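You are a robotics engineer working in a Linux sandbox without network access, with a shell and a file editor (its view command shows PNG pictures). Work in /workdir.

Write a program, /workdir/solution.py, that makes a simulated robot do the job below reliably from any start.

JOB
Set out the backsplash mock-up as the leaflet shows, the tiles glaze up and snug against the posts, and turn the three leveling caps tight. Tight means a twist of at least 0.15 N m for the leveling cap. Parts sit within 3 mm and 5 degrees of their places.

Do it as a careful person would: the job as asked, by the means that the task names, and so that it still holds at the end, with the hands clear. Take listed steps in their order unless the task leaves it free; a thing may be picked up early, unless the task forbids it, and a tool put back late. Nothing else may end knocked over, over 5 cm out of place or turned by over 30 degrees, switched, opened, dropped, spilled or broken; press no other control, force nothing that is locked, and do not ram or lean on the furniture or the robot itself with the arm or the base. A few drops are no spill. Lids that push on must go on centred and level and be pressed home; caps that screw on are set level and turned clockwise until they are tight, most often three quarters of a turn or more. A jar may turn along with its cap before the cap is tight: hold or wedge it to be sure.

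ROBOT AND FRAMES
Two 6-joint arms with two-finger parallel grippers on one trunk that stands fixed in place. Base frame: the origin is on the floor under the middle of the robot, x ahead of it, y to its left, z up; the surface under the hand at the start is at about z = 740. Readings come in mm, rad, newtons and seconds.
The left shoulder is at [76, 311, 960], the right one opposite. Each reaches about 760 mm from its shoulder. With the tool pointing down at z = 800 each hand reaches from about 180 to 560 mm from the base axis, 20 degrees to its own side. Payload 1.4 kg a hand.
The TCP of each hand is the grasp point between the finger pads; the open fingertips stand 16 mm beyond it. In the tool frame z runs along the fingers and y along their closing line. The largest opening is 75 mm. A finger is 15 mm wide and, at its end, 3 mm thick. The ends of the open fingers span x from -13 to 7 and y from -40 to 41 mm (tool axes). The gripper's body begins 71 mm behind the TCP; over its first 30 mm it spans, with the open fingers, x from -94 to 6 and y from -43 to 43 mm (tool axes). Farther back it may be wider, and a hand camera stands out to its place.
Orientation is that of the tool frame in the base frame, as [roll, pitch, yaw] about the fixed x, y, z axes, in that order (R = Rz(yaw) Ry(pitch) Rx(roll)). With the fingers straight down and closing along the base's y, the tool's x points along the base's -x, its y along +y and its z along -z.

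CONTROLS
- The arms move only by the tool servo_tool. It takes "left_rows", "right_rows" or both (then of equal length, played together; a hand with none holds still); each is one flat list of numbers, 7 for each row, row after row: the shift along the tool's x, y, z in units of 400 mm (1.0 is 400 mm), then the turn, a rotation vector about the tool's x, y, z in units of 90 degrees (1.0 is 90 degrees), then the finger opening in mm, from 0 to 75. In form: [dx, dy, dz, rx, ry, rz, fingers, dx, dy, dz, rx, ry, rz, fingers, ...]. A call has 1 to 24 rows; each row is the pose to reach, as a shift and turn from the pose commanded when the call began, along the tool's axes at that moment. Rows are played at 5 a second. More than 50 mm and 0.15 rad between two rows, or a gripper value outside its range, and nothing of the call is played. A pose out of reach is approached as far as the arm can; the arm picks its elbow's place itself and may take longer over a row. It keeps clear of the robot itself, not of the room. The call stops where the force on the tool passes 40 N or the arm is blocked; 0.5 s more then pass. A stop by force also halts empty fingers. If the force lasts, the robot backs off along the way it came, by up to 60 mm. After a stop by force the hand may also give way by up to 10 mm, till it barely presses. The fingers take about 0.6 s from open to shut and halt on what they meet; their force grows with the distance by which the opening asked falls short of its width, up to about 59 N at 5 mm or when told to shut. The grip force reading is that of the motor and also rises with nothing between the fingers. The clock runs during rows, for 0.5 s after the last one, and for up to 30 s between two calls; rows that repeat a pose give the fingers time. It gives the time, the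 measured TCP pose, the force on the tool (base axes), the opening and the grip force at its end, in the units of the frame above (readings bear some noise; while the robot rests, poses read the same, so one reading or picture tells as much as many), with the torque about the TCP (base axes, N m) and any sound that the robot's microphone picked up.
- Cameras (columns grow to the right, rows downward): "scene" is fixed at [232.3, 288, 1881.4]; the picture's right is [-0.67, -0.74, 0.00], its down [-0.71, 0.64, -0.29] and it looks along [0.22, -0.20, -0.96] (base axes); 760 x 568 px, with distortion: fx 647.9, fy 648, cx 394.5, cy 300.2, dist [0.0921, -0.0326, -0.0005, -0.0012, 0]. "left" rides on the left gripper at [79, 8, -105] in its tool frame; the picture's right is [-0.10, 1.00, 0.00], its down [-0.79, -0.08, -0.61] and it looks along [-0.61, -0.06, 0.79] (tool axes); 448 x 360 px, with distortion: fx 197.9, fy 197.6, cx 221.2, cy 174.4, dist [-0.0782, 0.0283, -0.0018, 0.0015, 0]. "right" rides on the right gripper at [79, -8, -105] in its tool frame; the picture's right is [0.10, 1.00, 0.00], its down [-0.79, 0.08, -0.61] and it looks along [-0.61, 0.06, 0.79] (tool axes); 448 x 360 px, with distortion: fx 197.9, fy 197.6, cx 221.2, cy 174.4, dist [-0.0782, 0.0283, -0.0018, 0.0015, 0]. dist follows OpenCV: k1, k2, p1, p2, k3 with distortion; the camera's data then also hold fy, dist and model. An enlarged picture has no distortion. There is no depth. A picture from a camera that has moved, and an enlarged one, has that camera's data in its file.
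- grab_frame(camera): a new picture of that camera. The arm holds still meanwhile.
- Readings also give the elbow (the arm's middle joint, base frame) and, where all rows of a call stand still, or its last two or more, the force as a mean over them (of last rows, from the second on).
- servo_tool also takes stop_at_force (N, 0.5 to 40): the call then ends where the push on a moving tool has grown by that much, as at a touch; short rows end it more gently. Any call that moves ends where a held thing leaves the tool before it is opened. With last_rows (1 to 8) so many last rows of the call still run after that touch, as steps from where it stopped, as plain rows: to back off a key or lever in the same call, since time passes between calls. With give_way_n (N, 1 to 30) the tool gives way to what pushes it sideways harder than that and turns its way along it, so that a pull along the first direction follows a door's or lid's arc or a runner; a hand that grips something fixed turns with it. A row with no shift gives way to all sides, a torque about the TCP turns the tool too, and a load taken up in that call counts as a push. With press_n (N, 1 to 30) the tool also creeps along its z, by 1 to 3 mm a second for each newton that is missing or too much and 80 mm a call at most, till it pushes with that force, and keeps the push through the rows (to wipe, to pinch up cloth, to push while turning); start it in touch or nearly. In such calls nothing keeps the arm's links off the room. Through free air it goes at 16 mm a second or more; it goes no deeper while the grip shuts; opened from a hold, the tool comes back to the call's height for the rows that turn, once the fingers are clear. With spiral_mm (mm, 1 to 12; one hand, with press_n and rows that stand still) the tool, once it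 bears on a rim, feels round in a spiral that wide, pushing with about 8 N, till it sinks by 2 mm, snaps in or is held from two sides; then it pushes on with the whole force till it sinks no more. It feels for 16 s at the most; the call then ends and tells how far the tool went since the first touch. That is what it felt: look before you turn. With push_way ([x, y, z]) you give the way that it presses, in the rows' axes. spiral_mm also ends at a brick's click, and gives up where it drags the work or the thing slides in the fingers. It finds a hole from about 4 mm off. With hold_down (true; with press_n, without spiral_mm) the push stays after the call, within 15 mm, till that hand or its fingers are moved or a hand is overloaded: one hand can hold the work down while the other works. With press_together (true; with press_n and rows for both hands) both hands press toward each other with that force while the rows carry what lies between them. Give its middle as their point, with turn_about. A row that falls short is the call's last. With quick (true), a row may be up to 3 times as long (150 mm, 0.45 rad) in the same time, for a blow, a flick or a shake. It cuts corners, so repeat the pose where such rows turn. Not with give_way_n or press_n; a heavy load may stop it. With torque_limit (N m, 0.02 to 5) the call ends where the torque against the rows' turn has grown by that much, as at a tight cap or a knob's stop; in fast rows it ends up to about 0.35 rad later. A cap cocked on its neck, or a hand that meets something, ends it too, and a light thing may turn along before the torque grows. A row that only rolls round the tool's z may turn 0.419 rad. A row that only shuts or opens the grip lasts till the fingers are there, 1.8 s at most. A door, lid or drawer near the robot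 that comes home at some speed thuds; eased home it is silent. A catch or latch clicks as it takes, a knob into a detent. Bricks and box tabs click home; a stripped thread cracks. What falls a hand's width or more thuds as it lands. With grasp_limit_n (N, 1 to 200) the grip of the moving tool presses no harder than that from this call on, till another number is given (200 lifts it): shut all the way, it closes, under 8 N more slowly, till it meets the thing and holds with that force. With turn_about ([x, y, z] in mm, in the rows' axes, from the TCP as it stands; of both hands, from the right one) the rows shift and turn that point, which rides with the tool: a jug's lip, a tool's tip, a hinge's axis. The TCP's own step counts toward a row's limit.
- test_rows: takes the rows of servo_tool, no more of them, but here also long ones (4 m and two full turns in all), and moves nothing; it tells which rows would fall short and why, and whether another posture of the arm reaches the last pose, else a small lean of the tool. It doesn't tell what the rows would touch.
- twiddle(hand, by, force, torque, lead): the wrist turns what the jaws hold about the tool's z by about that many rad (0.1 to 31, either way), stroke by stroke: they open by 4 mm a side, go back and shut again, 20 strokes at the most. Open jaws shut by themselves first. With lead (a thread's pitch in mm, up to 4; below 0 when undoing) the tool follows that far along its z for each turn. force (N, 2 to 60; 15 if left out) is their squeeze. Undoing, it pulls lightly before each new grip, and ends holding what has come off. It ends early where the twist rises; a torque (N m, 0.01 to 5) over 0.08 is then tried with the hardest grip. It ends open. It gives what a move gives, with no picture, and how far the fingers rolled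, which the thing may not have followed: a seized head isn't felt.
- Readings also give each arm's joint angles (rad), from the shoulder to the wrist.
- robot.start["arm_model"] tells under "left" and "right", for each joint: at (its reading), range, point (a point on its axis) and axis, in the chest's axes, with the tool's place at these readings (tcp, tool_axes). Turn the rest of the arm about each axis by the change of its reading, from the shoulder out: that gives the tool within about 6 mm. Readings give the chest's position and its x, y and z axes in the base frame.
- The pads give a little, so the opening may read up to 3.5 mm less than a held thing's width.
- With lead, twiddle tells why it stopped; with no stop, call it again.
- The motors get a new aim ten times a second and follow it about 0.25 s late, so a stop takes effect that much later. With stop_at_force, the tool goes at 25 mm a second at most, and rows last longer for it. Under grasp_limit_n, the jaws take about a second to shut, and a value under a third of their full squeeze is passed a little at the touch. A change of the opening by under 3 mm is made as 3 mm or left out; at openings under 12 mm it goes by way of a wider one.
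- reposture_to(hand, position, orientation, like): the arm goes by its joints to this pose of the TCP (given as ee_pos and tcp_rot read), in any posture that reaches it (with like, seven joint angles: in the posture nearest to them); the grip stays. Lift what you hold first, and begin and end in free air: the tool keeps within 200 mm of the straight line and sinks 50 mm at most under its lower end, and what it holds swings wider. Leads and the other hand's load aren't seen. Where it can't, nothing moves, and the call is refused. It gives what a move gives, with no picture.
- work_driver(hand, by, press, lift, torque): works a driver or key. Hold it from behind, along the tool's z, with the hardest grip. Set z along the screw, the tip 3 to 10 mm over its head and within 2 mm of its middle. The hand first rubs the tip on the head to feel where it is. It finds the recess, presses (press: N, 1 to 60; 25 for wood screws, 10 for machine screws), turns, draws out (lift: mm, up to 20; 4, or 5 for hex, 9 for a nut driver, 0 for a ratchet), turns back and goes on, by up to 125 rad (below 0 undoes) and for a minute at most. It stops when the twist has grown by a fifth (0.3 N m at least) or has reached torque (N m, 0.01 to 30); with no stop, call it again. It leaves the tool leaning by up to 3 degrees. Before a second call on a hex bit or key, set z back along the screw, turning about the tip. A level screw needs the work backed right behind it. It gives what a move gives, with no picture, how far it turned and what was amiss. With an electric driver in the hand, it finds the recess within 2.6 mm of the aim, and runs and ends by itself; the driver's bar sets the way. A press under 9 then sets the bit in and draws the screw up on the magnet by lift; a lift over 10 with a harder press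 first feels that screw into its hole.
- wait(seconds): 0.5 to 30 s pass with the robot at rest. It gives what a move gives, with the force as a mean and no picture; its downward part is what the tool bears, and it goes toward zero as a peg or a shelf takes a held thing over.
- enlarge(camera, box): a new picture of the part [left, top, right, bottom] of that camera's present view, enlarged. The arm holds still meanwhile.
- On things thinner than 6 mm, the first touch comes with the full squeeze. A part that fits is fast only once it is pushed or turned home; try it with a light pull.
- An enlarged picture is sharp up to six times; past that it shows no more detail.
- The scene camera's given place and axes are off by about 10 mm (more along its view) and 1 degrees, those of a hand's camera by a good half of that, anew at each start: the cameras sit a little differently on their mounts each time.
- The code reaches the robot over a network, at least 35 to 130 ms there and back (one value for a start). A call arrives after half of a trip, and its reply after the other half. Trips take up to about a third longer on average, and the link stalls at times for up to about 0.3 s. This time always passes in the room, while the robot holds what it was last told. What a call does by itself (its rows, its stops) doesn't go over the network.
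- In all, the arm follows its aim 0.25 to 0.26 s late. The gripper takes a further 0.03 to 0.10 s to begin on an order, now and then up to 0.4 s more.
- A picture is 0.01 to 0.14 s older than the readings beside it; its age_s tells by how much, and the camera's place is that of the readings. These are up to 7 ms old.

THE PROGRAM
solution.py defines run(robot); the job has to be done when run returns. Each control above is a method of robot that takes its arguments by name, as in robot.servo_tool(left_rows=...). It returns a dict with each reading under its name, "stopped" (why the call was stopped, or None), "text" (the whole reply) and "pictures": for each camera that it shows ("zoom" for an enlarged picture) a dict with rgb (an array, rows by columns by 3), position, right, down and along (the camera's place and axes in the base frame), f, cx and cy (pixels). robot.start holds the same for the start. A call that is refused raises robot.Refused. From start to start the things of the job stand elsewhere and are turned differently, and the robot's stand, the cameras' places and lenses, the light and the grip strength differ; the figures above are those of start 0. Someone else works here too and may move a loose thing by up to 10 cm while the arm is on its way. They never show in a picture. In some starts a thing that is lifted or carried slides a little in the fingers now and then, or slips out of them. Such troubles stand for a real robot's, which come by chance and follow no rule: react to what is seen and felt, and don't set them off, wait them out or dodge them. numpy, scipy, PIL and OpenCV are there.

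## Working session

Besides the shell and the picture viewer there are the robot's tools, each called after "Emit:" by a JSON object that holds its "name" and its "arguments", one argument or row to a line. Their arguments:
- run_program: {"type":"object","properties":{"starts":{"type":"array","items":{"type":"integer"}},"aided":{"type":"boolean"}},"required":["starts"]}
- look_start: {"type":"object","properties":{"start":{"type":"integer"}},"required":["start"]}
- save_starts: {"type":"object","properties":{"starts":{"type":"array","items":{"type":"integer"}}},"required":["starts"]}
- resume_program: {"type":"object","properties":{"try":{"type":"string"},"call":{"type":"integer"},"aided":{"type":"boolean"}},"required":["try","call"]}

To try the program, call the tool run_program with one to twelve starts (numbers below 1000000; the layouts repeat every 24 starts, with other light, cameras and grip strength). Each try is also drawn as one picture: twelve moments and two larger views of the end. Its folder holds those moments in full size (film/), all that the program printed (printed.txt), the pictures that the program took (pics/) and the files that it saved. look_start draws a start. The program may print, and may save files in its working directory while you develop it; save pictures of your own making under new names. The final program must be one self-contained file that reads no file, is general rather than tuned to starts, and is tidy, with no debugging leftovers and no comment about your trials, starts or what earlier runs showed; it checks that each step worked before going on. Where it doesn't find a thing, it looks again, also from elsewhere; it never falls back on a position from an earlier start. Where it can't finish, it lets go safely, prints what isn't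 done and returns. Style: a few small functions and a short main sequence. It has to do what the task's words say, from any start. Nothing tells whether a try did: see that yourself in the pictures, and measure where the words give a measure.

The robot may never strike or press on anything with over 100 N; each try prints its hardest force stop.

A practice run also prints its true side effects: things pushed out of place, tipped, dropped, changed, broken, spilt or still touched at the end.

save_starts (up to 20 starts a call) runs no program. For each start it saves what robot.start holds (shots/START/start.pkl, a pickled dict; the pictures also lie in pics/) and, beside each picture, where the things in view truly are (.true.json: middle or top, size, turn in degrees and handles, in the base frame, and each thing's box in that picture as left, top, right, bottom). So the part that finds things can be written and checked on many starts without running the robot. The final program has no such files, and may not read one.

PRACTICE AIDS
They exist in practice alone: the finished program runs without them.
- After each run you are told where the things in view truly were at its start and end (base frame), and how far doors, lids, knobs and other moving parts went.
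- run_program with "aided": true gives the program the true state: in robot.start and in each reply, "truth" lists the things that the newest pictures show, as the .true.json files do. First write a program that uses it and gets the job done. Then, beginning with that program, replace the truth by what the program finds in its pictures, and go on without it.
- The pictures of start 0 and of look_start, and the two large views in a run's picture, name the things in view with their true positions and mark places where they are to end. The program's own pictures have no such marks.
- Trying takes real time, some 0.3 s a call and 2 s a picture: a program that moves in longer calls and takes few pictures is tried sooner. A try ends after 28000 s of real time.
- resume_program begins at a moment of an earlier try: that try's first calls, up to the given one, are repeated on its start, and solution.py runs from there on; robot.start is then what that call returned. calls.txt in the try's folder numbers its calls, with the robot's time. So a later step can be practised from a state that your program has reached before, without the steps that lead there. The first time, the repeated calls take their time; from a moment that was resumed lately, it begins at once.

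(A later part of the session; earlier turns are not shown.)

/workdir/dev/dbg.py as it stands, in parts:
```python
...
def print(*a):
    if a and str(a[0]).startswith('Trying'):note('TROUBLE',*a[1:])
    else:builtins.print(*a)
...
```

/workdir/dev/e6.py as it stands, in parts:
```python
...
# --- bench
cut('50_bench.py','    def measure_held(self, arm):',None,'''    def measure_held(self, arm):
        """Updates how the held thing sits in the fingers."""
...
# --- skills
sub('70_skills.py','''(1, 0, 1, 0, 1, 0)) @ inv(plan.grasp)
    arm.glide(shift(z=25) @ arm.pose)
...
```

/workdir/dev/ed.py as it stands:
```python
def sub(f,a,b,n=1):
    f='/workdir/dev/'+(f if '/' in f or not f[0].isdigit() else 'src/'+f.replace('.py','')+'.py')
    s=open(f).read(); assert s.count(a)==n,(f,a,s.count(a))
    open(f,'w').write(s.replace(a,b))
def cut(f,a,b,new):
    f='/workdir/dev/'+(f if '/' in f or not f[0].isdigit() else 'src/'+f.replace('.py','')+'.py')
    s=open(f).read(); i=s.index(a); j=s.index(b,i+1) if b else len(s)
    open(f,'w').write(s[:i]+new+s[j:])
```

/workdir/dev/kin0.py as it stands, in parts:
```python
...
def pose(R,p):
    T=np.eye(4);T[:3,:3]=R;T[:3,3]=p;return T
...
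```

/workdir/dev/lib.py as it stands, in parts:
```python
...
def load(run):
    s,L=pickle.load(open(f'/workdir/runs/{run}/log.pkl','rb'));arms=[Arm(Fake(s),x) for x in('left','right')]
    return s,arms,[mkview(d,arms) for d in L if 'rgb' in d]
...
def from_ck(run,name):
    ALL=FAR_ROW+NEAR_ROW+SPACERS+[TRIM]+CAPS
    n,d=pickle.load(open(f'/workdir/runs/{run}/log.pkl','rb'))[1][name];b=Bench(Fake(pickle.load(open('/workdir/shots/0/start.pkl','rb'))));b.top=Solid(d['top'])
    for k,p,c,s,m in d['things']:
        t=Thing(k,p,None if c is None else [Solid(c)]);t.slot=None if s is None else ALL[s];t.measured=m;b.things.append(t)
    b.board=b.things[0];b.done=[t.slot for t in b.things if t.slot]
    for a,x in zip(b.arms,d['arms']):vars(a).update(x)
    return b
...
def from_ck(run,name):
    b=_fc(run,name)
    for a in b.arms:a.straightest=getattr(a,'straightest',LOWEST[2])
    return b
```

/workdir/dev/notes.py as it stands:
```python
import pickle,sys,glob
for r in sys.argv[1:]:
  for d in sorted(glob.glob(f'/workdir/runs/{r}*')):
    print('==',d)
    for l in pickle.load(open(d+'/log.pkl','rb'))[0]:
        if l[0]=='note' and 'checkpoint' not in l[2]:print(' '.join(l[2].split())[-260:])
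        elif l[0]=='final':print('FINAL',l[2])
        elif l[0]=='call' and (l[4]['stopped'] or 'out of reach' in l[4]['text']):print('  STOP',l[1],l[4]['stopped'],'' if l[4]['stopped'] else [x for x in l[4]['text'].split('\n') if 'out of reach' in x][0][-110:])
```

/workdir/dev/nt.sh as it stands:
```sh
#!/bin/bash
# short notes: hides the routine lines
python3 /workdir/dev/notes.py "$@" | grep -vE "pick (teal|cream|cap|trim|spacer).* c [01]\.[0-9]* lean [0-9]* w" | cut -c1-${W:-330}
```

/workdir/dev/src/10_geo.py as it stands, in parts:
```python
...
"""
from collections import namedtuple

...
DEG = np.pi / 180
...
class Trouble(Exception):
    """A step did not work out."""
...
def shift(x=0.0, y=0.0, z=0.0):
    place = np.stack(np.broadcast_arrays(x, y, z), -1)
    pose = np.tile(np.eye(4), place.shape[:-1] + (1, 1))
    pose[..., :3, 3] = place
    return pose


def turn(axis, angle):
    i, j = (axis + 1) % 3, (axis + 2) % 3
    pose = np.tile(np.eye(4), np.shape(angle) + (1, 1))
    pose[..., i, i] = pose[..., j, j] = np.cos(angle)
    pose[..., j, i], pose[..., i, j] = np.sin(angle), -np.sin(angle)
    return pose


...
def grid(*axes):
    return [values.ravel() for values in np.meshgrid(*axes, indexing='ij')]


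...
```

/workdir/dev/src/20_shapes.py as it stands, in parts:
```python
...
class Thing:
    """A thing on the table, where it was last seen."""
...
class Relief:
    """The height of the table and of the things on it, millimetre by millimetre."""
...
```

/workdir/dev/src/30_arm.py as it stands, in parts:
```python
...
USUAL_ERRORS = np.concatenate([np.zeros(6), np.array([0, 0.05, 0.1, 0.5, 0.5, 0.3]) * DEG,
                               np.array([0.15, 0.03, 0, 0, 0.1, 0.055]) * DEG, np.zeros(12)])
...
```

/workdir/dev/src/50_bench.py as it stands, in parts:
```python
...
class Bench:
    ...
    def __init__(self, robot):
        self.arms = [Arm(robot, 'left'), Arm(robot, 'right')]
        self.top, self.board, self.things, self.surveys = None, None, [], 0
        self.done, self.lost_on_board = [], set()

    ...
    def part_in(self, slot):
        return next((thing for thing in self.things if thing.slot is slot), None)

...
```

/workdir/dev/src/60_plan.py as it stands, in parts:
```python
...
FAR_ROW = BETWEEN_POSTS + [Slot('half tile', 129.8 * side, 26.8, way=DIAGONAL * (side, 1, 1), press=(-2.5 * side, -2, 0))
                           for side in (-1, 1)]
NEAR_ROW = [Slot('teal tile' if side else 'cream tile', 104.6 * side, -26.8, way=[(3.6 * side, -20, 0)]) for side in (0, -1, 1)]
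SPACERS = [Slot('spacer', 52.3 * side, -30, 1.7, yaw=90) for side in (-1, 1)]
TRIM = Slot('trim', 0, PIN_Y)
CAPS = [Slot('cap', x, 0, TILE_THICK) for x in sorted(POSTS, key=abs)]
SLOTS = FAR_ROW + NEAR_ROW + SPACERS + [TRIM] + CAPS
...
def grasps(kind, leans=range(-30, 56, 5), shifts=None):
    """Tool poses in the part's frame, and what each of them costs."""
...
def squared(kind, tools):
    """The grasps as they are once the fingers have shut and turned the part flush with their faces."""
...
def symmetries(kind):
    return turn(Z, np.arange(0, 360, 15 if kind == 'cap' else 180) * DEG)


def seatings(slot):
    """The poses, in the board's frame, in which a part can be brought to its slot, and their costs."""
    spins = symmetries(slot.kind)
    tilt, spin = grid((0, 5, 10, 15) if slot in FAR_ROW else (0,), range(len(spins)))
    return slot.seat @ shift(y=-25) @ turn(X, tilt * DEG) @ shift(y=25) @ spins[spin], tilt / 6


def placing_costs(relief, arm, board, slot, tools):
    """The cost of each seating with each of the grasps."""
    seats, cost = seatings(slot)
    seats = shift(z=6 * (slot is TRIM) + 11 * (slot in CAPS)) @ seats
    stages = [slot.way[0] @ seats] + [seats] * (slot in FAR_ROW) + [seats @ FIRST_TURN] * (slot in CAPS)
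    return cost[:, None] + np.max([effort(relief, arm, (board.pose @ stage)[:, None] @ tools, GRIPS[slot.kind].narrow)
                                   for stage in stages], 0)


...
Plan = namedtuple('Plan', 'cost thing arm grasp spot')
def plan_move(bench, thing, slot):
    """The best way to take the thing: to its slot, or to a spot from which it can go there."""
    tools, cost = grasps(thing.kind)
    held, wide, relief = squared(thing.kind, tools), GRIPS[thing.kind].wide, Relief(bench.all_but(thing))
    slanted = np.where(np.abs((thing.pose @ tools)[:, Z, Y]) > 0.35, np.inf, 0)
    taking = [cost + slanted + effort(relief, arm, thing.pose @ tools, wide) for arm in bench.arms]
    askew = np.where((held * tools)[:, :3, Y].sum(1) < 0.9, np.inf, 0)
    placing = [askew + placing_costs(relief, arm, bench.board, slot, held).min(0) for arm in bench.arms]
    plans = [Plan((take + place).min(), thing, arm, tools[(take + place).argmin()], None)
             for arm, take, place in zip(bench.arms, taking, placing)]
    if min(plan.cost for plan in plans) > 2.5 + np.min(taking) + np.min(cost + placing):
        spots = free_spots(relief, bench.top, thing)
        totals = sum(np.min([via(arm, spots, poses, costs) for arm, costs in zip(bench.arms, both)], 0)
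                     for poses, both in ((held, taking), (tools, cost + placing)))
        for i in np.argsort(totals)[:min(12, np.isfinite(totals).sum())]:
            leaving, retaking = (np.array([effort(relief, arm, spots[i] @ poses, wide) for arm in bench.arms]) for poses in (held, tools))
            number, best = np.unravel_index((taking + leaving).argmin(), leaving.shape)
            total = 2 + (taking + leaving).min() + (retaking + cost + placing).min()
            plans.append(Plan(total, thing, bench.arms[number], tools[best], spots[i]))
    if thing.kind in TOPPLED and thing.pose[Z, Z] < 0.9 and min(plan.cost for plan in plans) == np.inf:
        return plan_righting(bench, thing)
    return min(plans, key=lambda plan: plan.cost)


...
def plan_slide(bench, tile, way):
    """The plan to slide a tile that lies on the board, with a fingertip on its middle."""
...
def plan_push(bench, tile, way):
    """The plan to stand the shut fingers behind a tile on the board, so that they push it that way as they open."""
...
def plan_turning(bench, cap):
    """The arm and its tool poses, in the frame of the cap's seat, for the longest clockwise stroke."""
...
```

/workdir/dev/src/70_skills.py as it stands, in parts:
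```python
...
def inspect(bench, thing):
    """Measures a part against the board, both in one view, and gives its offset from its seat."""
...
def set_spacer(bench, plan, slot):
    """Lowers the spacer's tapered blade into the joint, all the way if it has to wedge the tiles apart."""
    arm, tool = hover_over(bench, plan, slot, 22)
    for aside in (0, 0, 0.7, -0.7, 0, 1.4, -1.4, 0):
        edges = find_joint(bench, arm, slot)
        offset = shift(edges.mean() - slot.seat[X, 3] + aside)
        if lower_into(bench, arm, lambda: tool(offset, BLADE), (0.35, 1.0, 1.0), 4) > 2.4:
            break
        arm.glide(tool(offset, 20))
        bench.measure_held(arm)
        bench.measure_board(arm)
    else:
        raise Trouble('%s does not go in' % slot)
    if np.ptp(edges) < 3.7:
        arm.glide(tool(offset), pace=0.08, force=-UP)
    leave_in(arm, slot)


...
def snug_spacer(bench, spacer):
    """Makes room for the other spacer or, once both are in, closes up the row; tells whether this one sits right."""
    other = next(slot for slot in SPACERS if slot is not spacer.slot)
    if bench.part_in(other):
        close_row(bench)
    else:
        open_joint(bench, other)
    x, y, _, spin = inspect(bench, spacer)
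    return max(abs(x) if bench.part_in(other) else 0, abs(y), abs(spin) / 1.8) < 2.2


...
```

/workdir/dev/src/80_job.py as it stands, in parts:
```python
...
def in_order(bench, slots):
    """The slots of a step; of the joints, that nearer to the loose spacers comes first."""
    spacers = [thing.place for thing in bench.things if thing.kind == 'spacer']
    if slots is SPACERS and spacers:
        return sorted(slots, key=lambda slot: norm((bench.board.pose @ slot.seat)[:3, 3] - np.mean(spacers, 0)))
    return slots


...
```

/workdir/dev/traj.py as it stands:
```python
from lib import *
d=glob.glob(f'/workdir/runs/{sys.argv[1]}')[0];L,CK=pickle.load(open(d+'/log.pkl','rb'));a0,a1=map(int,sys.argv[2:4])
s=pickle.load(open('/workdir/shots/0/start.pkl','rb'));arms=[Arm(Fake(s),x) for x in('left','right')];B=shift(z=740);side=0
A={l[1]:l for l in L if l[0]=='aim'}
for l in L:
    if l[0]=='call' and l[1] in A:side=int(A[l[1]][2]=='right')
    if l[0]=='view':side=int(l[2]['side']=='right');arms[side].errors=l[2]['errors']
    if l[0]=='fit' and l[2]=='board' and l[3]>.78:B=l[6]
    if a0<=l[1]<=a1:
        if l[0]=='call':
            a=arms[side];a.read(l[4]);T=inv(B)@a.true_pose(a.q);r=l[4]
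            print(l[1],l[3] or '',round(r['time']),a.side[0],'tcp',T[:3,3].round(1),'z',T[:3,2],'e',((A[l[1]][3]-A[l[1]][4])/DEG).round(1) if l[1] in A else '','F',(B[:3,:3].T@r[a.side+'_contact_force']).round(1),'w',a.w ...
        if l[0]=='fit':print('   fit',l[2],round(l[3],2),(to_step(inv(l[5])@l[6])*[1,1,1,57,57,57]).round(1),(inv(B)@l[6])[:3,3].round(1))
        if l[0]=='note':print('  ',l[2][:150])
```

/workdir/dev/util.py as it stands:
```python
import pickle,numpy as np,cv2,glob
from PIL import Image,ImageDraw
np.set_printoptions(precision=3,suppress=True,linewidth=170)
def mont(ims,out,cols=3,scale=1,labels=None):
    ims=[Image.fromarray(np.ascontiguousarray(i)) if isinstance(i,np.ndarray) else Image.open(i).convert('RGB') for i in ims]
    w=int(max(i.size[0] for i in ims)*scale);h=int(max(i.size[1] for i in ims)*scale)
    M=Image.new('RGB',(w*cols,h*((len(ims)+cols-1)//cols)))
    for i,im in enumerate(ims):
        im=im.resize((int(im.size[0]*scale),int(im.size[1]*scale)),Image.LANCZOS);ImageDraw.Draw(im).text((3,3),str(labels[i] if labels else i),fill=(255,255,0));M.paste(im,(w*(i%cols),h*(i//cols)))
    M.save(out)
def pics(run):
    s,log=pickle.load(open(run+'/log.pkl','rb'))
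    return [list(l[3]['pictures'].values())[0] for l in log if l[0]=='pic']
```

```bash
cd /workdir/dev; W=170 ./nt.sh 039_start18 | sed -n '1,42p'
```

```text
== /workdir/runs/039_start18
[70 t133] boletetetetecrhahatrspspcacacabl
[74 t145] examine teal tile True [600.2 436.2] vs exp [-0.9 -4.5 -3.3]
[105 t208] inspect teal tile [-52. 27.] [ 0.1 0.4 -0.1 -0.4] true-me None
[136 t275] inspect teal tile [52. 27.] [ 0.2 0.1 0.1 -0.1] true-me None
[147 t294] pick half tile r c 0.50 lean 35 w 49.00 exp 50 [-1.5 0. -0.2 0. -0.3 0. ]
[164 t323] inspect half tile [-130. 27.] [-1.5 1.7 0.2 -0.4] true-me None
[175 t343] drag half tile r to [ 513.1 -217.3] got [ 512.1 -212.7]
[178 t346] inspect half tile [-130. 27.] [-0.2 0.2 0.1 -0. ] true-me None
[181 t355] TROUBLE the half tile is not where it was
[189 t369] examine half tile True [ 769.7 -495.8] vs exp [ 4.1 -61.6 -171.7]
[209 t420] drag half tile r to [ 610.9 -475.9] got [ 605.5 -479.4]
[217 t436] pick half tile r c 3.13 lean 35 w 47.00 exp 48 [-1.7 0. -0.4 -0. -0.5 -0. ]
[233 t460] inspect half tile [130. 27.] [ 1.9 1.9 -0. -0.6] true-me None
[241 t476] drag half tile r to [457.2 33. ] got [464. 23.1]
[244 t481] inspect half tile [130. 27.] [0. 0.3 0. 1. ] true-me None
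[258 t514] held [0.74, 0.77] [ 0. 0. 0. 0. -0. 0.]
[271 t536] inspect cream tile [ 0. -27.] [ -1.5 -17.6 0.4 -0.7] true-me None
[280 t555] drag cream tile r to [534.8 -84.1] got [530. -84.4]
[280 t555] push [0 1] [('r', 12)]
[283 t560] inspect cream tile [ 0. -27.] [-0.6 0.2 0.3 -0.5] true-me None
[295 t588] drag teal tile l to [580.3 438.4] got [571. 438.9]
[306 t614] drag teal tile l to [554.6 441.9] got [545.6 441.1]
[308 t619] examine teal tile True [552.3 437.2] vs exp [-3.2 -7.1 -0.4]
[319 t642] drag teal tile l to [540.5 421.1] got [532.1 419.8]
[330 t667] drag teal tile l to [515.6 425.5] got [504.3 423.6]
[341 t688] drag teal tile l to [485.1 426.2] got [473.6 425.4]
[357 t713] drag teal tile l to [476.2 444.9] got [473.4 449.2]
[370 t734] drag teal tile l to [473.9 466.6] got [473.7 468.9]
[384 t756] drag teal tile l to [468.4 485.2] got [466.7 490.3]
[386 t758] examine teal tile True [465.4 484.1] vs exp [-6.2 1. 0.3]
[396 t777] drag teal tile l to [461.2 503.7] got [457.7 507.1]
[408 t798] drag teal tile l to [438.8 509.5] got [428.7 508. ]
[408 t798] TROUBLE no teal tile could be taken
[420 t819] drag teal tile l to [411. 514.5] got [401.6 513.7]
[431 t838] drag teal tile l to [384.3 512.2] got [376.4 509.6]
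[448 t863] drag teal tile l to [359.2 510.3] got [350.6 507.7]
[463 t886] drag teal tile l to [350.6 488.2] got [345.3 479.8]
[483 t916] drag teal tile l to [346.3 501.6] got [347.2 504.7]
[496 t938] drag teal tile l to [326.3 508.1] got [321.2 506.6]
[509 t959] drag teal tile l to [301.3 506.5] got [294. 505.1]
[521 t979] drag teal tile l to [279.5 510.1] got [276.6 508.8]
```

View /workdir/runs/039_start18/film.png

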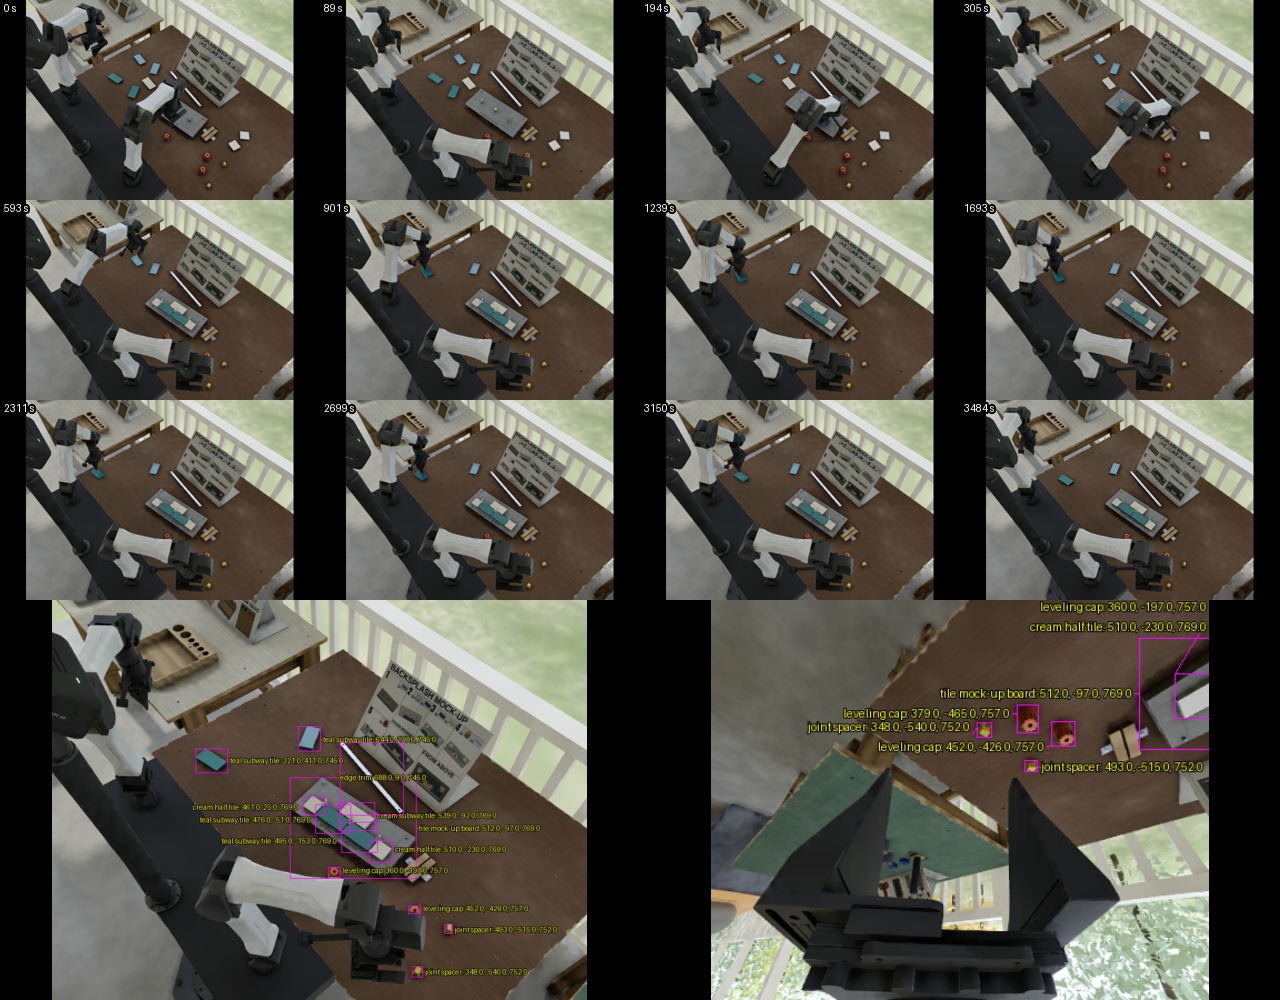

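```bash
cd /workdir/dev; cat t34.py | head -30; cat > e15.py <<'E'
from ed import *
cut('60_plan','def seatings(slot):','def placing_costs','''def seatings(slot):
    """The poses, in the board's frame, in which a part can be brought to its slot, and their costs.

    For more reach a tile may be tilted about its edge at the posts.
    """
    spins, row = symmetries(slot.kind), np.sign(slot.seat[Y, 3])
    tilt, spin = grid((0, 5, 10, 15) if 'tile' in slot.kind else (0,), range(len(spins)))
    return slot.seat @ shift(y=-25 * row) @ turn(X, row * tilt * DEG) @ shift(y=25 * row) @ spins[spin], tilt / 6


''')
E
python3 e15.py; cat > t45.py <<'E'
from lib import *
import itertools
# feasibility of every step for any board pose
def test(x,y,yaw):
    b=from_ck('039_start18','stock');b.things=[b.board];b.board.pose=shift(x,y,764)@turn(Z,yaw*DEG);out=[]
    for a in b.arms:a.errors=USUAL_ERRORS.copy();a.q=a.parked
    for i,s in enumerate(SLOTS):
        t=Thing(s.kind,b.board.pose@s.seat);R=Relief(b.things);tools,c=grasps(s.kind);held=squared(s.kind,tools)
        pl=min((c+np.where((held*tools)[:,:3,Y].sum(1)<.9,np.inf,0)+placing_costs(R,a,b.board,s,held).min(0)).min() for a in b.arms)
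        b.things.append(t);t.slot=s;o='%s%.0f'%(s.kind[0],pl)
        if s in FAR_ROW:o+='' if plan_slide(b,t,1.5*np.array(s.press)).cost<4 else '/S%.0f'%plan_slide(b,t,1.5*np.array(s.press)).cost
        if s in NEAR_ROW:
            t.pose=b.board.pose@s.way[0]@s.seat
            if not np.isfinite(plan_push(b,t,np.array([0,1,0])).cost):o+='/y%.0f'%plan_slide(b,t,(0,22,0)).cost
            t.pose=b.board.pose@s.seat;w=np.array([-np.sign(s.seat[0,3]) or 1,0,0])
            if not np.isfinite(plan_push(b,t,w).cost):o+='/x%.0f'%plan_slide(b,t,3*w).cost
        if s is TRIM and not np.isfinite(plan_push(b,t,np.array([0,1,0])).cost):o+='/y%.0f'%plan_slide(b,t,(0,3,0)).cost
        if s in CAPS:
            c=plan_turning(b,t).cost;o+='' if c<3 else '/T%.0f'%c
        out.append(o)
    print(x,y,yaw,' '.join(out),flush=True)
for a in sys.argv[1:]:test(*map(int,a.split(',')))
E
(python3 t45.py 512,-97,101 515,0,90 515,0,-90 515,-60,75 515,30,105 480,0,90 > /tmp/a.txt &  python3 t45.py 480,0,0 480,-60,180 480,0,45 480,0,135 480,-60,-45 480,0,-135 > /tmp/b.txt; wait; cat /tmp/a.txt /tmp/b.txt); python3 - <<'E'
import json,glob
for k in range(12):
    for f in glob.glob(f'/workdir/shots/{k}/pics/*scene*.true.json')[:1]:
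        T=json.load(open(f));T=T if isinstance(T,list) else list(T.values())[0]
        print(k,[(t['centre'][:2],t['yaw']) for t in T if 'board' in t['name']],end=' ')
E
```

```text
from lib import *
import time
def bench_of(k):
    s=pickle.load(open(f'/workdir/shots/{k}/start.pkl','rb'));T=json.load(open(glob.glob(f'/workdir/shots/{k}/pics/*scene.true.json')[0]))
    T=T if isinstance(T,list) else T['things']
    b=from_ck('033_start5','stock');b.things=[Thing(KIND[t['name']],tpose(t)) for t in T if t['name'] in KIND];b.board=[t for t in b.things if t.kind=='board'][0]
    return b
if __name__=='__main__':
  for k in range(12):
    b=bench_of(k);out=[]
    for s in FAR_ROW:
        t=[t for t in b.things if t.kind==s.kind and not t.slot][0];t.slot=s;t.pose=b.board.pose@s.seat
    for s in NEAR_ROW:
        t=[t for t in b.things if t.kind==s.kind and not t.slot][0];t.slot=s
        t.pose=b.board.pose@s.way[0]@s.seat;p=plan_push(b,t,np.array([0,1,0]));out.append('y %.1f%s'%(p.cost,p.arm.side[0]))
        for sg in ([-1,1] if s.kind=='cream tile' else [np.sign(s.seat[0,3])]):
            t.pose=b.board.pose@shift(3*sg)@s.seat;p=plan_push(b,t,np.array([-sg,0,0]));out.append('x %.1f%s'%(p.cost,p.arm.side[0]))
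        t.pose=b.board.pose@s.seat
    print(k,b.board.place[:2],round(yaw_of(b.board.pose)/DEG),' '.join(out))
512 -97 101 t0 t0 h0 h0 c1/y2 t2/y2 t1 s0 s0 t2 c0 c0 c0
515 0 90 t0 t0 h0 h0 c2/y2 t1 t1 s0 s0 t2 c0 c0 c0
515 0 -90 t1 t1 h0 h0 c1 t1 t1 s0 s0 t0 c0 c0 c0
515 -60 75 t0 t0 h0 h1 c1 t1 t2/y2 s0 s0 t1 c0 c0 c0
515 30 105 t0 t0 h0 h0 c1 t2/y2 t1 s0 s0 t1 c0 c0 c0
480 0 90 t0 t0 h0 h0 c1 t1 t1 s0 s0 t1 c0 c0 c0
480 0 0 t0 t0 h0 h2 c1 t0 t1/x2 s0 s1 t0 c0 c0 c1
480 -60 180 t0 t0 h1 h0 c1 t1/x2 t0 s1 s0 t0 c0 c1 c0
480 0 45 t0 t0 h0 h1 c1 t0 t1 s0 s0 t0 c0 c0 c0
480 0 135 t0 t0 h1 h0 c1 t1 t0 s0 s0 t0 c0 c0 c0
480 -60 -45 t0 t1 h0 h2 c0 t0 t0 s0 s0 t0 c0 c0 c0
480 0 -135 t0 t0 h3 h0 c0 t1 t0 s0 s0 t0 c0 c0 c0Traceback (most recent call last):
  File "<stdin>", line 5, in <module>
TypeError: 'float' object is not iterable
```

```bash
cd /workdir/dev; cat > t46.py <<'E'
import glob,pickle,re,numpy as np
num=lambda s:[np.array(x.split(),float) for x in re.findall(r'\[([-\d. ]+)\]',s)]
for d in sorted(glob.glob('/workdir/runs/03[89]*/log.pkl')+glob.glob('/workdir/runs/04*/log.pkl')):
    L,CK=pickle.load(open(d,'rb'));N=[l for l in L if l[0]=='note'];A={l[1]:l for l in L if l[0]=='aim'};out=[];k=0
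    for i,l in enumerate(N):
        t=l[2]
        if 'pick spacer' in t:ln=re.search(r'lean (\d+)',t)[1];k=0
        if 'find_joint' in t:w=np.ptp(num(t)[0]);k+=1
        if 'lower_into' in t and num(t)[0][1]<-20:lo=num(t)[0];tilt=num(t)[1];s=A[l[1]][2][0]
        if 'inspect spacer' in t:a=num(t);out.append('%s%s n%d w%.1f dip %.1f z%.1f t%.1f -> %.1f,%.1f'%(s,ln,k,w,lo[1]+30,lo[2],tilt[0],*a[1][:2]))
    print(d.split('/')[3][9:],' | '.join(out))
E
python3 t46.py; python3 traj.py 039_start23 440 470 | cut -c1-150 | grep -v "fit teal\|fit cream"
```

```text
12 r5 n1 w4.8 dip -2.9 z5.7 t-1.1 -> 2.5,-2.6 | r5 n1 w10.9 dip -2.0 z6.3 t-1.1 -> 5.7,-3.3 | r5 n1 w11.4 dip 0.4 z6.8 t0.1 -> 3.8,-0.0 | r40 n1 w5.6 dip -2.2 z5.3 t-1.0 -> 0.4,0.6
13 r5 n2 w5.3 dip -0.9 z6.8 t-0.5 -> 1.1,0.2 | r25 n2 w5.6 dip -3.0 z5.5 t-0.8 -> 0.9,-0.3
14 
15 r35 n1 w4.8 dip -1.5 z6.6 t-0.6 -> 0.4,1.3 | r5 n1 w4.2 dip -2.0 z6.5 t-0.5 -> -0.2,-0.2
16 r50 n1 w6.4 dip -4.4 z5.8 t-1.7 -> 1.3,-1.2
17 r5 n1 w5.2 dip -1.3 z5.0 t-0.8 -> 0.6,1.9 | r5 n1 w5.1 dip -1.9 z5.3 t-0.9 -> 0.3,0.2
18 
19 r5 n1 w4.0 dip -2.3 z5.9 t-1.4 -> -1.2,-1.6 | r40 n2 w5.7 dip -0.8 z6.0 t-0.1 -> -1.0,-0.9
20 r10 n1 w4.2 dip -1.6 z6.6 t-0.4 -> 0.8,0.5 | r30 n1 w5.1 dip -1.6 z5.4 t-1.0 -> 0.5,0.6
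21 r10 n1 w5.2 dip 0.0 z7.1 t-0.5 -> 0.6,1.5 | r35 n1 w2.8 dip -0.7 z7.5 t-0.1 -> 0.9,3.7 | l10 n1 w5.3 dip -2.0 z5.1 t-0.7 -> 0.1,-0.0
22 r5 n1 w4.6 dip 0.2 z6.9 t-0.7 -> -1.0,2.3 | r5 n1 w5.3 dip -2.0 z6.8 t-1.0 -> -0.5,0.3 | r45 n1 w5.6 dip -2.4 z6.5 t-1.0 -> -0.0,-1.6
23 r5 n1 w4.1 dip -0.5 z5.1 t-0.5 -> 0.6,0.8 | r30 n1 w5.8 dip -3.0 z3.6 t-1.0 -> 0.4,-1.5
440  889 r tcp [331.6 -45.2  24.9] z [ 0.66 -0.06 -0.75] e [ 0.2 -0.1 -0.   0.1  0.   0. ] F [ 0.3 -2.5  0.8] w 30.0 q [-0.05  0.8  -0.03  0.81 -0.73 
441  894 r tcp [334.1 -26.5  50.5] z [-0.  0. -1.] e [-0.1 -0.1 -0.3  0.3  0.   0.1] F [1.9 5.8 0. ] w 75.0 q [-0.22  1.07 -0.69  1.24 -0.    0.05] 
   fit spacer 0.39 [ -0.9 -10.4  -0.    0.1  -0.1   1.6] [342.4 -47.1 -23.6]
   fit spacer 0.31 [ -5.6 -10.3   0.1  -0.1   0.  -16.3] [343.7 -46.1 -23.5]
   fit spacer 0.31 [-11.2  -4.8   0.2   0.   -0.   13.1] [344.  -47.8 -23.4]
   fit spacer 0.52 [-12.1  -0.2   0.6   0.   -0.1  13.3] [344.1 -46.1 -23. ]
   fit spacer 0.52 [-10.6   5.8   0.5  -0.   -0.1 -16.3] [344.1 -46.1 -23.1]
   fit spacer 0.39 [-5.9 11.9 -0.4  0.1 -0.   6.8] [345.2 -47.3 -24. ]
   fit spacer 0.93 [-1.7 -5.6  9.1 -0.4  2.7  2.3] [333.7 -47.2 -20. ]
   fit spacer 0.93 [ -2.4  -4.9   8.3  -0.2 -17.9 -19.2] [333.7 -47.2 -20.1]
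   fit spacer 0.27 [-9.5 -5.   3.8 -0.  -8.8 -9.2] [338.6 -52.6 -23.4]
   fit spacer 0.41 [-10.5  -0.6  -1.   -0.2  -0.9  -1. ] [341.7 -55.  -23.8]
   fit spacer 0.33 [-6.8  4.7 -4.7  0.1 -9.  -9.3] [344.6 -56.2 -22.8]
   fit spacer 0.17 [-2.4 -1.9  1.4  0.   6.8  6.9] [338.5 -46.9 -23. ]
   fit spacer 0.51 [-1.  10.6 -6.6  0.2  2.6  2.4] [352.8 -46.2 -20.1]
   fit spacer 0.37 [ 7.3  7.6 -5.8  0.1 -3.8 -4.1] [351.5 -44.3 -21.6]
   fit spacer 0.39 [ 5.6  2.5 -2.3  0.  18.  18.8] [343.5 -38.8 -22.6]
   fit spacer 0.46 [10.   0.2  1.1  0.1  2.7  2.9] [342.7 -38.3 -21.8]
   fit spacer 0.56 [12.5 -5.4  2.  -0.3 -7.3 -7.9] [342.  -37.1 -24.9]
   fit spacer 0.44 [ 1.8 -5.2  7.4 -0.  13.8 14.2] [333.4 -44.  -20.9]
   fit spacer 0.38 [ 1.5  1.9 12.6 -0.   3.1 -0.9] [333.  -43.9 -12.9]
   fit spacer 0.4 [-4.1  2.  11.3  0.1 -9.9  2.9] [333.4 -49.2 -12.4]
   fit spacer 0.28 [-8.4  2.5  5.6  0.  -3.8  0.9] [335.6 -54.9 -10.4]
   fit spacer 0.39 [-11.6  -0.2  -0.7   0.    6.6  -2.5] [342.5 -58.9 -11.3]
   fit spacer 0.4 [ -3.8  -1.4  -4.7   0.3 -21.9   5.8] [342.5 -58.9 -11.3]
   fit spacer 0.46 [ -3.3  -3.6  -9.    0.3 -22.9   6.3] [351.5 -55.  -12.3]
   fit spacer 0.21 [-2.  -0.7 -2.4  0.1 13.7 -4. ] [346.5 -44.6 -11.2]
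   fit spacer 0.19 [ 1.9  0.5  2.   0.2  7.9 -2.4] [341.7 -42.9 -11.3]
   fit spacer 0.38 [ 3.5 -2.  -5.2 -0.1 19.7 -5.6] [345.  -33.1 -11.7]
   fit spacer 0.36 [11.2 -0.3 -0.3 -0.1 -5.4  2. ] [344.3 -34.2 -11.4]
   fit spacer 0.32 [13.3  0.3  3.4  0.2 -4.4  1.4] [340.6 -32.  -11.9]
   fit spacer 0.29 [ 3.9  2.4  8.5  0.2  6.7 -1.9] [331.9 -40.4 -11.3]
   fit spacer 0.32 [ -0.1 -13.4  -3.6 -18.6  -0.   -2.5] [344.  -62.2 -12.1]
   fit spacer 0.33 [ 0.5 -3.7 -8.1 10.9  0.2  0.9] [344.  -62.2 -12.1]
   fit spacer 0.39 [-0.6  5.8 -6.7 40.3  0.3  4.4] [344.1 -60.9 -11.2]
   fit spacer 0.23 [ 0.1  3.3 -0.3  2.6 -0.1  0.4] [344.2 -49.7 -12.6]
   fit spacer 0.19 [ 0.3  2.9 -3.  -8.1 -0.5 -1.1] [347.1 -41.5 -12.4]
   fit spacer 0.37 [  0.7   4.1  -5.9 -13.9   0.2  -1. ] [345.9 -32.9 -12.5]
   fit spacer 0.37 [ 0.2 12.6 -1.4 15.7 -0.1  2.4] [345.9 -32.8 -12.6]
   fit spacer 0.34 [ -0.9   4.7   5.3 -18.9  -0.2  -1.9] [333.5 -37.1 -12.2]
   fit spacer 0.28 [-0.9  6.   8.5  0.4  0.1 -0.2] [332.6 -38.3 -12.5]
   fit spacer 0.21 [ -1.1  -1.9   8.5 -17.4  -0.1  -2. ] [328.2 -46.9 -12.4]
   fit spacer 0.27 [-1.3 -1.7  8.4  6.  -0.2  0.7] [329.4 -48.4 -12.2]
   fit spacer 0.37 [-0.5 -7.8  4.3  9.5 -0.   0.7] [333.9 -56.3 -12.5]
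443  906 r tcp [350.5 -47.4  49. ] z [-0.23  0.   -0.97] e [-0.2  0.1 -0.6  0.7  0.2 -0.1] F [1.  2.  0.1] w 32.3 q [-0.43  0.99 -0.48  1.22  0.2   1.
   fit spacer 0.93 [-0.6 -0.1 -0.2 -1.  -0.2 -1.2] [333.7 -47.8 -20.3]
445  909 r tcp [350.2 -49.6  20. ] z [-0.22 -0.01 -0.98] e [ 0.1 -0.  -0.4  0.2 -0.   0.1] F [ 3.8  6.9 -1.7] w 32.3 q [-0.43  1.03 -0.43  1.14  0.18 
446  911 r tcp [348.3 -51.3   2.7] z [-0.22 -0.02 -0.97] e [-0.  -0.2 -0.5 -0.1  0.1 -0.1] F [-2.3 -3.1 -0.1] w 32.3 q [-0.43  1.06 -0.41  1.1   0.18 
447  913 r tcp [350.5 -46.1  25.6] z [-0.22 -0.01 -0.98] e [-0.   0.4 -0.4  0.1  0.1  0.1] F [ 3.2  2.9 -1.1] w 32.3 q [-0.43  1.03 -0.45  1.16  0.18 
448  915 r tcp [350.2 -47.7   5.9] z [-0.23 -0.01 -0.97] e [ 0.1  0.1 -0.8  0.4 -0.3  0. ] F [ 2.   2.7 -0.7] w 32.3 q [-0.43  1.06 -0.43  1.11  0.19 
449  916 r tcp [350.  -47.8   5.7] z [-0.23 -0.01 -0.97] e [ 0.1  0.1 -0.7  0.4 -0.2  0. ] F [ 0.  -0.   1.1] w 16.7 q [-0.43  1.06 -0.43  1.11  0.19 
450  918 r tcp [350.9 -45.8  33.2] z [-0.22  0.   -0.98] e [-0.   0.4 -0.2  0.4 -0.  -0.1] F [2.  2.7 0.7] w 16.7 q [-0.43  1.01 -0.45  1.17  0.19  1.
   [450 t918] pick spacer r c 1.42 lean 30  w 16.70  [-0.3  0.   0.  -0.  -0.3 -0. ]
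451  923 r tcp [ 91.2 -16.9  79.7] z [-0.38  0.07 -0.92] e  F [-1.4  6.6 -1.1] w 16.7 q [ 0.21  0.86 -0.42  1.04  0.38 -0.35] 
452  927 r tcp [-46.6 -30.7  52.5] z [-0.49 -0.   -0.87] e [ 0.  -0.  -0.3  0.2  0.  -0. ] F [ 2.1 -6.5 -1.2] w 16.7 q [ 0.51  0.86 -0.3   0.82  0.47 
   fit spacer 0.97 [ 0.4 -0.7 -0.9 -1.2 -0.1 -0.1] [-52.5 -30.7  21.5]
   fit board 0.98 [-0.9  0.3 -0.  -0.1  0.2 -0.1] [0. 0. 0.]
   [455 t927] find_joint [-54.6 -48.8]
456  930 r tcp [-46.7 -27.3  43.7] z [-0.47  0.01 -0.88] e [ 0.  -0.5  0.6  0.   0.2  0. ] F [0.2 1.5 0.1] w 16.7 q [ 0.52  0.89 -0.32  0.81  0.45 -1.
   fit board 0.97 [-0.7 -0.5 -0.2 -0.2  0.1  0.2] [ 0.  0. -0.]
458  931 r tcp [-46.4 -28.3  43. ] z [-0.48  0.   -0.88] e [ 0.  -0.5  0.2  0.1  0.1 -0. ] F [ 1.2 -3.8 -0.6] w 16.7 q [ 0.52  0.89 -0.32  0.82  0.45 
459  933 r tcp [-46.2 -30.4  43.2] z [-0.48 -0.   -0.88] e [ 0.  -0.3 -0.  -0.2  0.  -0. ] F [-0.3  1.2  0.1] w 16.7 q [ 0.52  0.88 -0.32  0.82  0.46 
460  934 r tcp [-46.9 -28.6  43.4] z [-0.48  0.   -0.88] e [ 0.  -0.5  0.2 -0.1 -0.  -0. ] F [-0.6 -0.5 -0.4] w 16.7 q [ 0.52  0.89 -0.32  0.82  0.46 
461  935 r tcp [-44.9 -32.4  34.2] z [-0.47 -0.02 -0.88] e [ 0.   0.6 -0.2 -0.   0.1 -0.1] F [ 2.6 -4.4 -0.3] w 16.7 q [ 0.52  0.9  -0.31  0.82  0.46 
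462  936 r tcp [-45.7 -32.3  34.8] z [-0.47 -0.02 -0.88] e [-0.1 -0.   0.  -0.2  0.  -0.1] F [ 0.1 -0.  -0.6] w 16.7 q [ 0.52  0.9  -0.32  0.82  0.46 
   [462 t936] lower_into 6.38 [-50.8 -33.    3.6] [-1.  -0.4  0. ]
463  938 r tcp [-45.6 -32.4  34.5] z [-0.47 -0.02 -0.88] e [-0.  -0.  -0.   0.   0.1 -0. ] F [ 2.6 -3.4  0.5] w 16.7 q [ 0.52  0.9  -0.32  0.82  0.46 
464  939 r tcp [-45.2 -32.1  34.6] z [-0.47 -0.02 -0.88] e [ 0.1 -0.  -0.   0.  -0.   0. ] F [ 1.4 -2.2 -0.9] w 27.7 q [ 0.52  0.9  -0.32  0.82  0.46 
465  941 r tcp [-44.1 -31.4  61.8] z [-0.47 -0.01 -0.88] e [ 0.1 -0.2 -0.3  0.5  0.  -0.1] F [ 1.5 -4.3 -0.2] w 27.7 q [ 0.52  0.87 -0.36  0.9   0.46 
466  945 r tcp [ -6.8 -17.   58.3] z [-0.08  0.2  -0.98] e [ 0.1 -0.  -0.6  0.7  0.2 -0.1] F [ 1.  -5.5 -0.4] w 74.8 q [ 0.51  0.95 -0.53  0.97 -0.01 
   fit board 0.97 [ 1.8  0.5  0.2  0.1 -0.2 -0.1] [0. 0. 0.]
   [468 t945] inspect cream tile [  0. -27.] [ 0.4 -0.3  0.1 -0.1] true-me None
469  948 r tcp [-110.8  -26.3   60.8] z [-0.2   0.28 -0.94] e [ 0.1 -0.1 -0.2  0.4 -0.3  0.2] F [-0.6  0.1 -0.7] w 74.8 q [ 0.69  1.   -0.62  0.87  0.
   fit board 0.97 [ 0.  -0.1  0.   0.1 -0.1 -0.1] [0. 0. 0.]
```

```bash
cd /workdir/dev; head -22 src/10_geo.py; cat > e16.py <<'E'
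from ed import *
sub('10_geo',"from collections import namedtuple","from collections import defaultdict, namedtuple")
sub('50_bench',"self.done, self.lost_on_board = [], set()","self.done, self.lost_on_board, self.misses = [], set(), defaultdict(list)")
sub('70_skills',"offset = shift(edges.mean() - slot.seat[X, 3] + aside)","offset = shift(edges.mean() - slot.seat[X, 3] + aside, np.clip(-0.5 * sum(bench.misses[slot]), -3, 3))")
sub('70_skills','''    x, y, _, spin = inspect(bench, spacer)
    return max(abs(x) if bench.part_in(other) else 0, abs(y), abs(spin) / 1.8) < 2.2
''','''    (x, y, _, spin), misses = inspect(bench, spacer), bench.misses[spacer.slot]
    if abs(spin) < 4 and np.hypot(x if bench.part_in(other) else 0.8, y) < min(1.8 + 0.15 * len(misses), 2.6):
        return True
    misses.append(y)
    return False
''')
sub('80_job','''    """The slots of a step; of the joints, that nearer to the loose spacers comes first."""
    spacers = [thing.place for thing in bench.things if thing.kind == 'spacer']
    if slots is SPACERS and spacers:
        return sorted(slots, key=lambda slot: norm((bench.board.pose @ slot.seat)[:3, 3] - np.mean(spacers, 0)))
    return slots
''','''    """The slots of a step.  The joint nearer to the loose spacers comes first, and is checked again after the other."""
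    if slots is not SPACERS:
        return slots
    spacers = [thing.place for thing in bench.things if thing.kind == 'spacer']
    first, second = sorted(slots, key=lambda slot: sum(norm((bench.board.pose @ slot.seat)[:3, 3] - place) for place in spacers))
    return first, second, first
''')
sub('60_plan',"    plans = [Plan((take + place).min()","    if np.min(placing) == np.inf:\n        raise Trouble('no hand reaches the place of %s' % slot)\n    plans = [Plan((take + place).min()")
E
python3 e16.py; W=170 ./nt.sh 039_start20 | sed -n '/pick trim\|drag trim\| end /,/lower_into/p' | head -20;  python3 traj.py 039_start20 585 700 | grep -v "fit" | cut -c1-120 | awk 'NR<14 || NR%4==0' | head -40
```

```text
"""Sets out the backsplash mock-up: two rows of tiles, spacers, edge trim and three leveling caps.

Lengths are in mm, poses are 4x4 matrices.  The hand cameras find the parts by colour and measure
them by fitting their edges.  Every such fit also refines a model of each arm's errors, so that
moves can be planned in the true frame of the table.
"""
from collections import namedtuple

import cv2
import numpy as np
from numpy.linalg import inv, norm
from scipy.ndimage import gaussian_filter1d, maximum_filter1d, minimum_filter
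from scipy.spatial import ConvexHull
from scipy.spatial.transform import Rotation

DEG = np.pi / 180
X, Y, Z = 0, 1, 2
UP = np.array([0.0, 0.0, 1.0])


class Trouble(Exception):
    """A step did not work out."""
[528 t1026] end True [-0.4 1. -2.3 0.5 0.1 -0.8] true-me None
[540 t1055] drag trim l to [676.8 332.8] got [676.2 344.7]
[544 t1063] end True [ 0.2 -1.4 -0.2 0.5 -0.1 0. ] true-me None
[544 t1063] examine trim True [683.5 342.5] vs exp [-2.3 -7.2 -0.2]
[552 t1084] drag trim l to [547.7 376.5] got [535.1 375.7]
[562 t1102] end True [-2.6 -1.8 -0.9 0.7 -0.1 0.3] true-me None
[562 t1102] examine trim True [618.4 357.4] vs exp [-19.9 -82.9 0.4]
[611 t1233] hole_miss -165.00 [-0.8 0.9 0. ] tilt None
[615 t1244] hole_miss 165.00 [-0.9 0.7 0. ] tilt None
[641 t1298] lower_into 6.84 [ 0.9 -0.9 27.1] [-0.3 -0.8 0.5]
585  1156 l tcp [ -3.8 -60.5  32.7] z [ 0.42  0.   -0.91] e [-0.2  1.   0.4 -0.6  0.2 -0.2] F [2.2 5.6 3.6] w 13.0 q [-0
586  1160 l tcp [ -6.  -59.6  32.3] z [ 0.43  0.   -0.9 ] e [-0.1  1.   0.1  0.3  0.8 -0.5] F [ 0.1 -0.8  2.3] w 13.0 q 
587  1164 l tcp [ -2.1 -60.5  32.4] z [ 0.42  0.   -0.91] e [-0.1  1.   0.4 -0.6 -0.  -0.3] F [2.2 4.2 2.7] w 13.0 q [-0
588  1168 l tcp [ -5.9 -58.9  32.3] z [ 0.43  0.01 -0.9 ] e [0.2 0.7 0.8 0.1 0.5 0.1] F [1.5 1.1 3.1] w 13.0 q [-0.58  1
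589  1172 l tcp [ -2.3 -60.9  32.5] z [ 0.42  0.   -0.91] e [-0.3  1.4 -0.3 -0.3  0.1 -0.2] F [-1.8  0.8  3.4] w 13.0 q 
590  1175 l tcp [ -5.  -64.2  38.9] z [ 0.41 -0.01 -0.91] e [-0.1 -0.8 -0.4 -0.4 -0.  -0.1] F [0.4 1.8 0.4] w 13.0 q [-0
592  1176 l tcp [ -5.2 -64.   34. ] z [ 0.41 -0.   -0.91] e [-0.   0.  -0.6  0.2 -0.1  0.2] F [ 2.   3.4 -0.9] w 13.0 q 
594  1179 l tcp [ -4.9 -63.7  33.4] z [ 0.41 -0.   -0.91] e [-0.   1.1  0.3 -0.8  0.2  0.3] F [-0.9 -3.2  2. ] w 13.0 q 
595  1183 l tcp [ -5.2 -62.6  33.3] z [ 0.41 -0.   -0.91] e [-0.1  0.9  0.6 -0.9  0.3  0.1] F [2.  4.1 4.2] w 13.0 q [-0
596  1187 l tcp [ -5.4 -62.2  33. ] z [ 0.42  0.01 -0.91] e [ 0.   1.2  0.  -0.   0.4  0. ] F [0.2 0.9 2.6] w 13.0 q [-0
597  1191 l tcp [ -3.4 -62.1  33.2] z [ 0.41  0.   -0.91] e [-0.1  1.1  0.2 -0.5  0.1 -0.1] F [3.3 9.  4. ] w 13.0 q [-0
598  1195 l tcp [ -5.6 -60.7  33.1] z [ 0.42  0.01 -0.91] e [ 0.1  1.   0.3  0.2  0.5 -0. ] F [-1.7 -4.   2.4] w 13.0 q 
599  1199 l tcp [ -2.3 -61.3  33.2] z [ 0.41  0.   -0.91] e [-0.2  0.8  0.8 -0.9  0.2 -0.1] F [3.1 9.2 2.6] w 13.0 q [-0
602  1211 l tcp [ -6.1 -59.6  32.4] z [ 0.42  0.01 -0.91] e [ 0.2  0.6  0.8  0.4  0.7 -0.2] F [-1.  -4.   3.3] w 13.0 q 
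606  1226 l tcp [ -8.8 -58.9  28.9] z [ 0.43  0.01 -0.9 ] e [ 0.1 -0.   0.  -0.2  0.   0. ] F [ 0.6 -1.9 -1. ] w 13.0 q 
   [611 t1233] hole_miss -165.00 [-0.8  0.9  0. ] tilt None
   [615 t1244] checkpoint 9
622  1268 r tcp [390.3 -53.5  52.1] z [ 0.42 -0.06 -0.91] e  F [-0.2 -6.3  0.9] w 45.9 q [-0.2   0.57  0.18  0.86 -0.39 
627  1275 r tcp [389.9 -53.9   7.7] z [ 0.42 -0.05 -0.91] e [-0.  -0.3 -0.  -0.3 -0.1  0.1] F [-0.7  0.7  0.5] w 25.4 q 
630  1286 r tcp [ 4.6 -4.3 76.3] z [-0.36  0.2  -0.91] e [ 0.1  0.1 -0.1 -0.4 -0.1 -0.1] F [ 4.6 -5.7 -1.4] w 25.4 q [ 0
637  1293 r tcp [ 4.5 -2.1 66.8] z [-0.35  0.2  -0.92] e [-0.1 -0.4 -0.1  0.1 -0.   0.1] F [-2.8  2.7 -0.8] w 25.4 q [ 0
641  1298 r tcp [ 4.5 -3.1 59. ] z [-0.34  0.2  -0.92] e [-0.2  0.   0.  -0.1  0.1  0. ] F [-5.2  6.5 -1.1] w 25.4 q [ 0
644  1310 r tcp [-1.4 -6.6 52.3] z [ 0.    0.4  -0.92] e [-0.   0.3  0.5 -0.2 -0.3 -0.4] F [ 2.9 -2.6 -0.9] w 25.4 q [ 0
   [647 t1314] plan_turning 1.72 right 12 lean 35
653 {'torque_limit': 0.25} 1332 r tcp [-4.2 -8.7 49.9] z [ 0.19  0.54 -0.82] e  F [ 6.9 -4.3 -0.7] w 25.7 q [ 0.66  0.97
658 {'grasp_limit_n': 12} 1341 r tcp [ 5.7  0.3 52.9] z [-0.58  0.   -0.82] e [-0.1  0.2 -0.3  0.5  0.  -0.1] F [-0.2 -0
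662  1355 r tcp [ 5.2 -0.9 52. ] z [-0.57 -0.01 -0.82] e [-0.2 -0.3  0.6 -0.6 -0.2 -0.1] F [ 4.1 -7.4 -1. ] w 45.6 q [ 0
667 {'grasp_limit_n': 200} 1366 r tcp [-3.1 -5.5 51.1] z [ 0.2   0.54 -0.82] e [ 0.  -0.4  0.6 -0.4 -0.  -0.2] F [ 1.3 -
672 {'torque_limit': 0.25} 1381 r tcp [-3.7 -7.1 47.6] z [ 0.19  0.53 -0.82] e [-0.  -0.4 -0.   0.2 -0.4 -0.1] F [1.5 0.
677 {'torque_limit': 0.25} 1397 r tcp [-3.8 -7.5 49.8] z [ 0.19  0.54 -0.82] e  F [ 7.5 -5.5  0.6] w 26.4 q [ 0.66  0.97
682 {'grasp_limit_n': 12} 1406 r tcp [ 5.5  0.3 51. ] z [-0.57  0.01 -0.82] e [-0.2  0.3 -0.2  0.3  0.3 -0.2] F [-0.4  1
686  1421 r tcp [ 7.1 -0.4 48.4] z [-0.57  0.   -0.82] e [-0.1  0.2 -0.4  0.2  0.2 -0.2] F [-0.  -1.5 -1.7] w 46.2 q [ 0
691 {'grasp_limit_n': 200} 1433 r tcp [-3.3 -6.7 47.5] z [ 0.19  0.54 -0.82] e [-0.  -0.1  0.   0.  -0.2 -0. ] F [ 0.3 -
696 {'torque_limit': 0.25} 1449 r tcp [-3.1 -6.8 47. ] z [ 0.19  0.54 -0.82] e [-0.  -0.  -0.   0.  -0.2  0.2] F [ 1.3  
```

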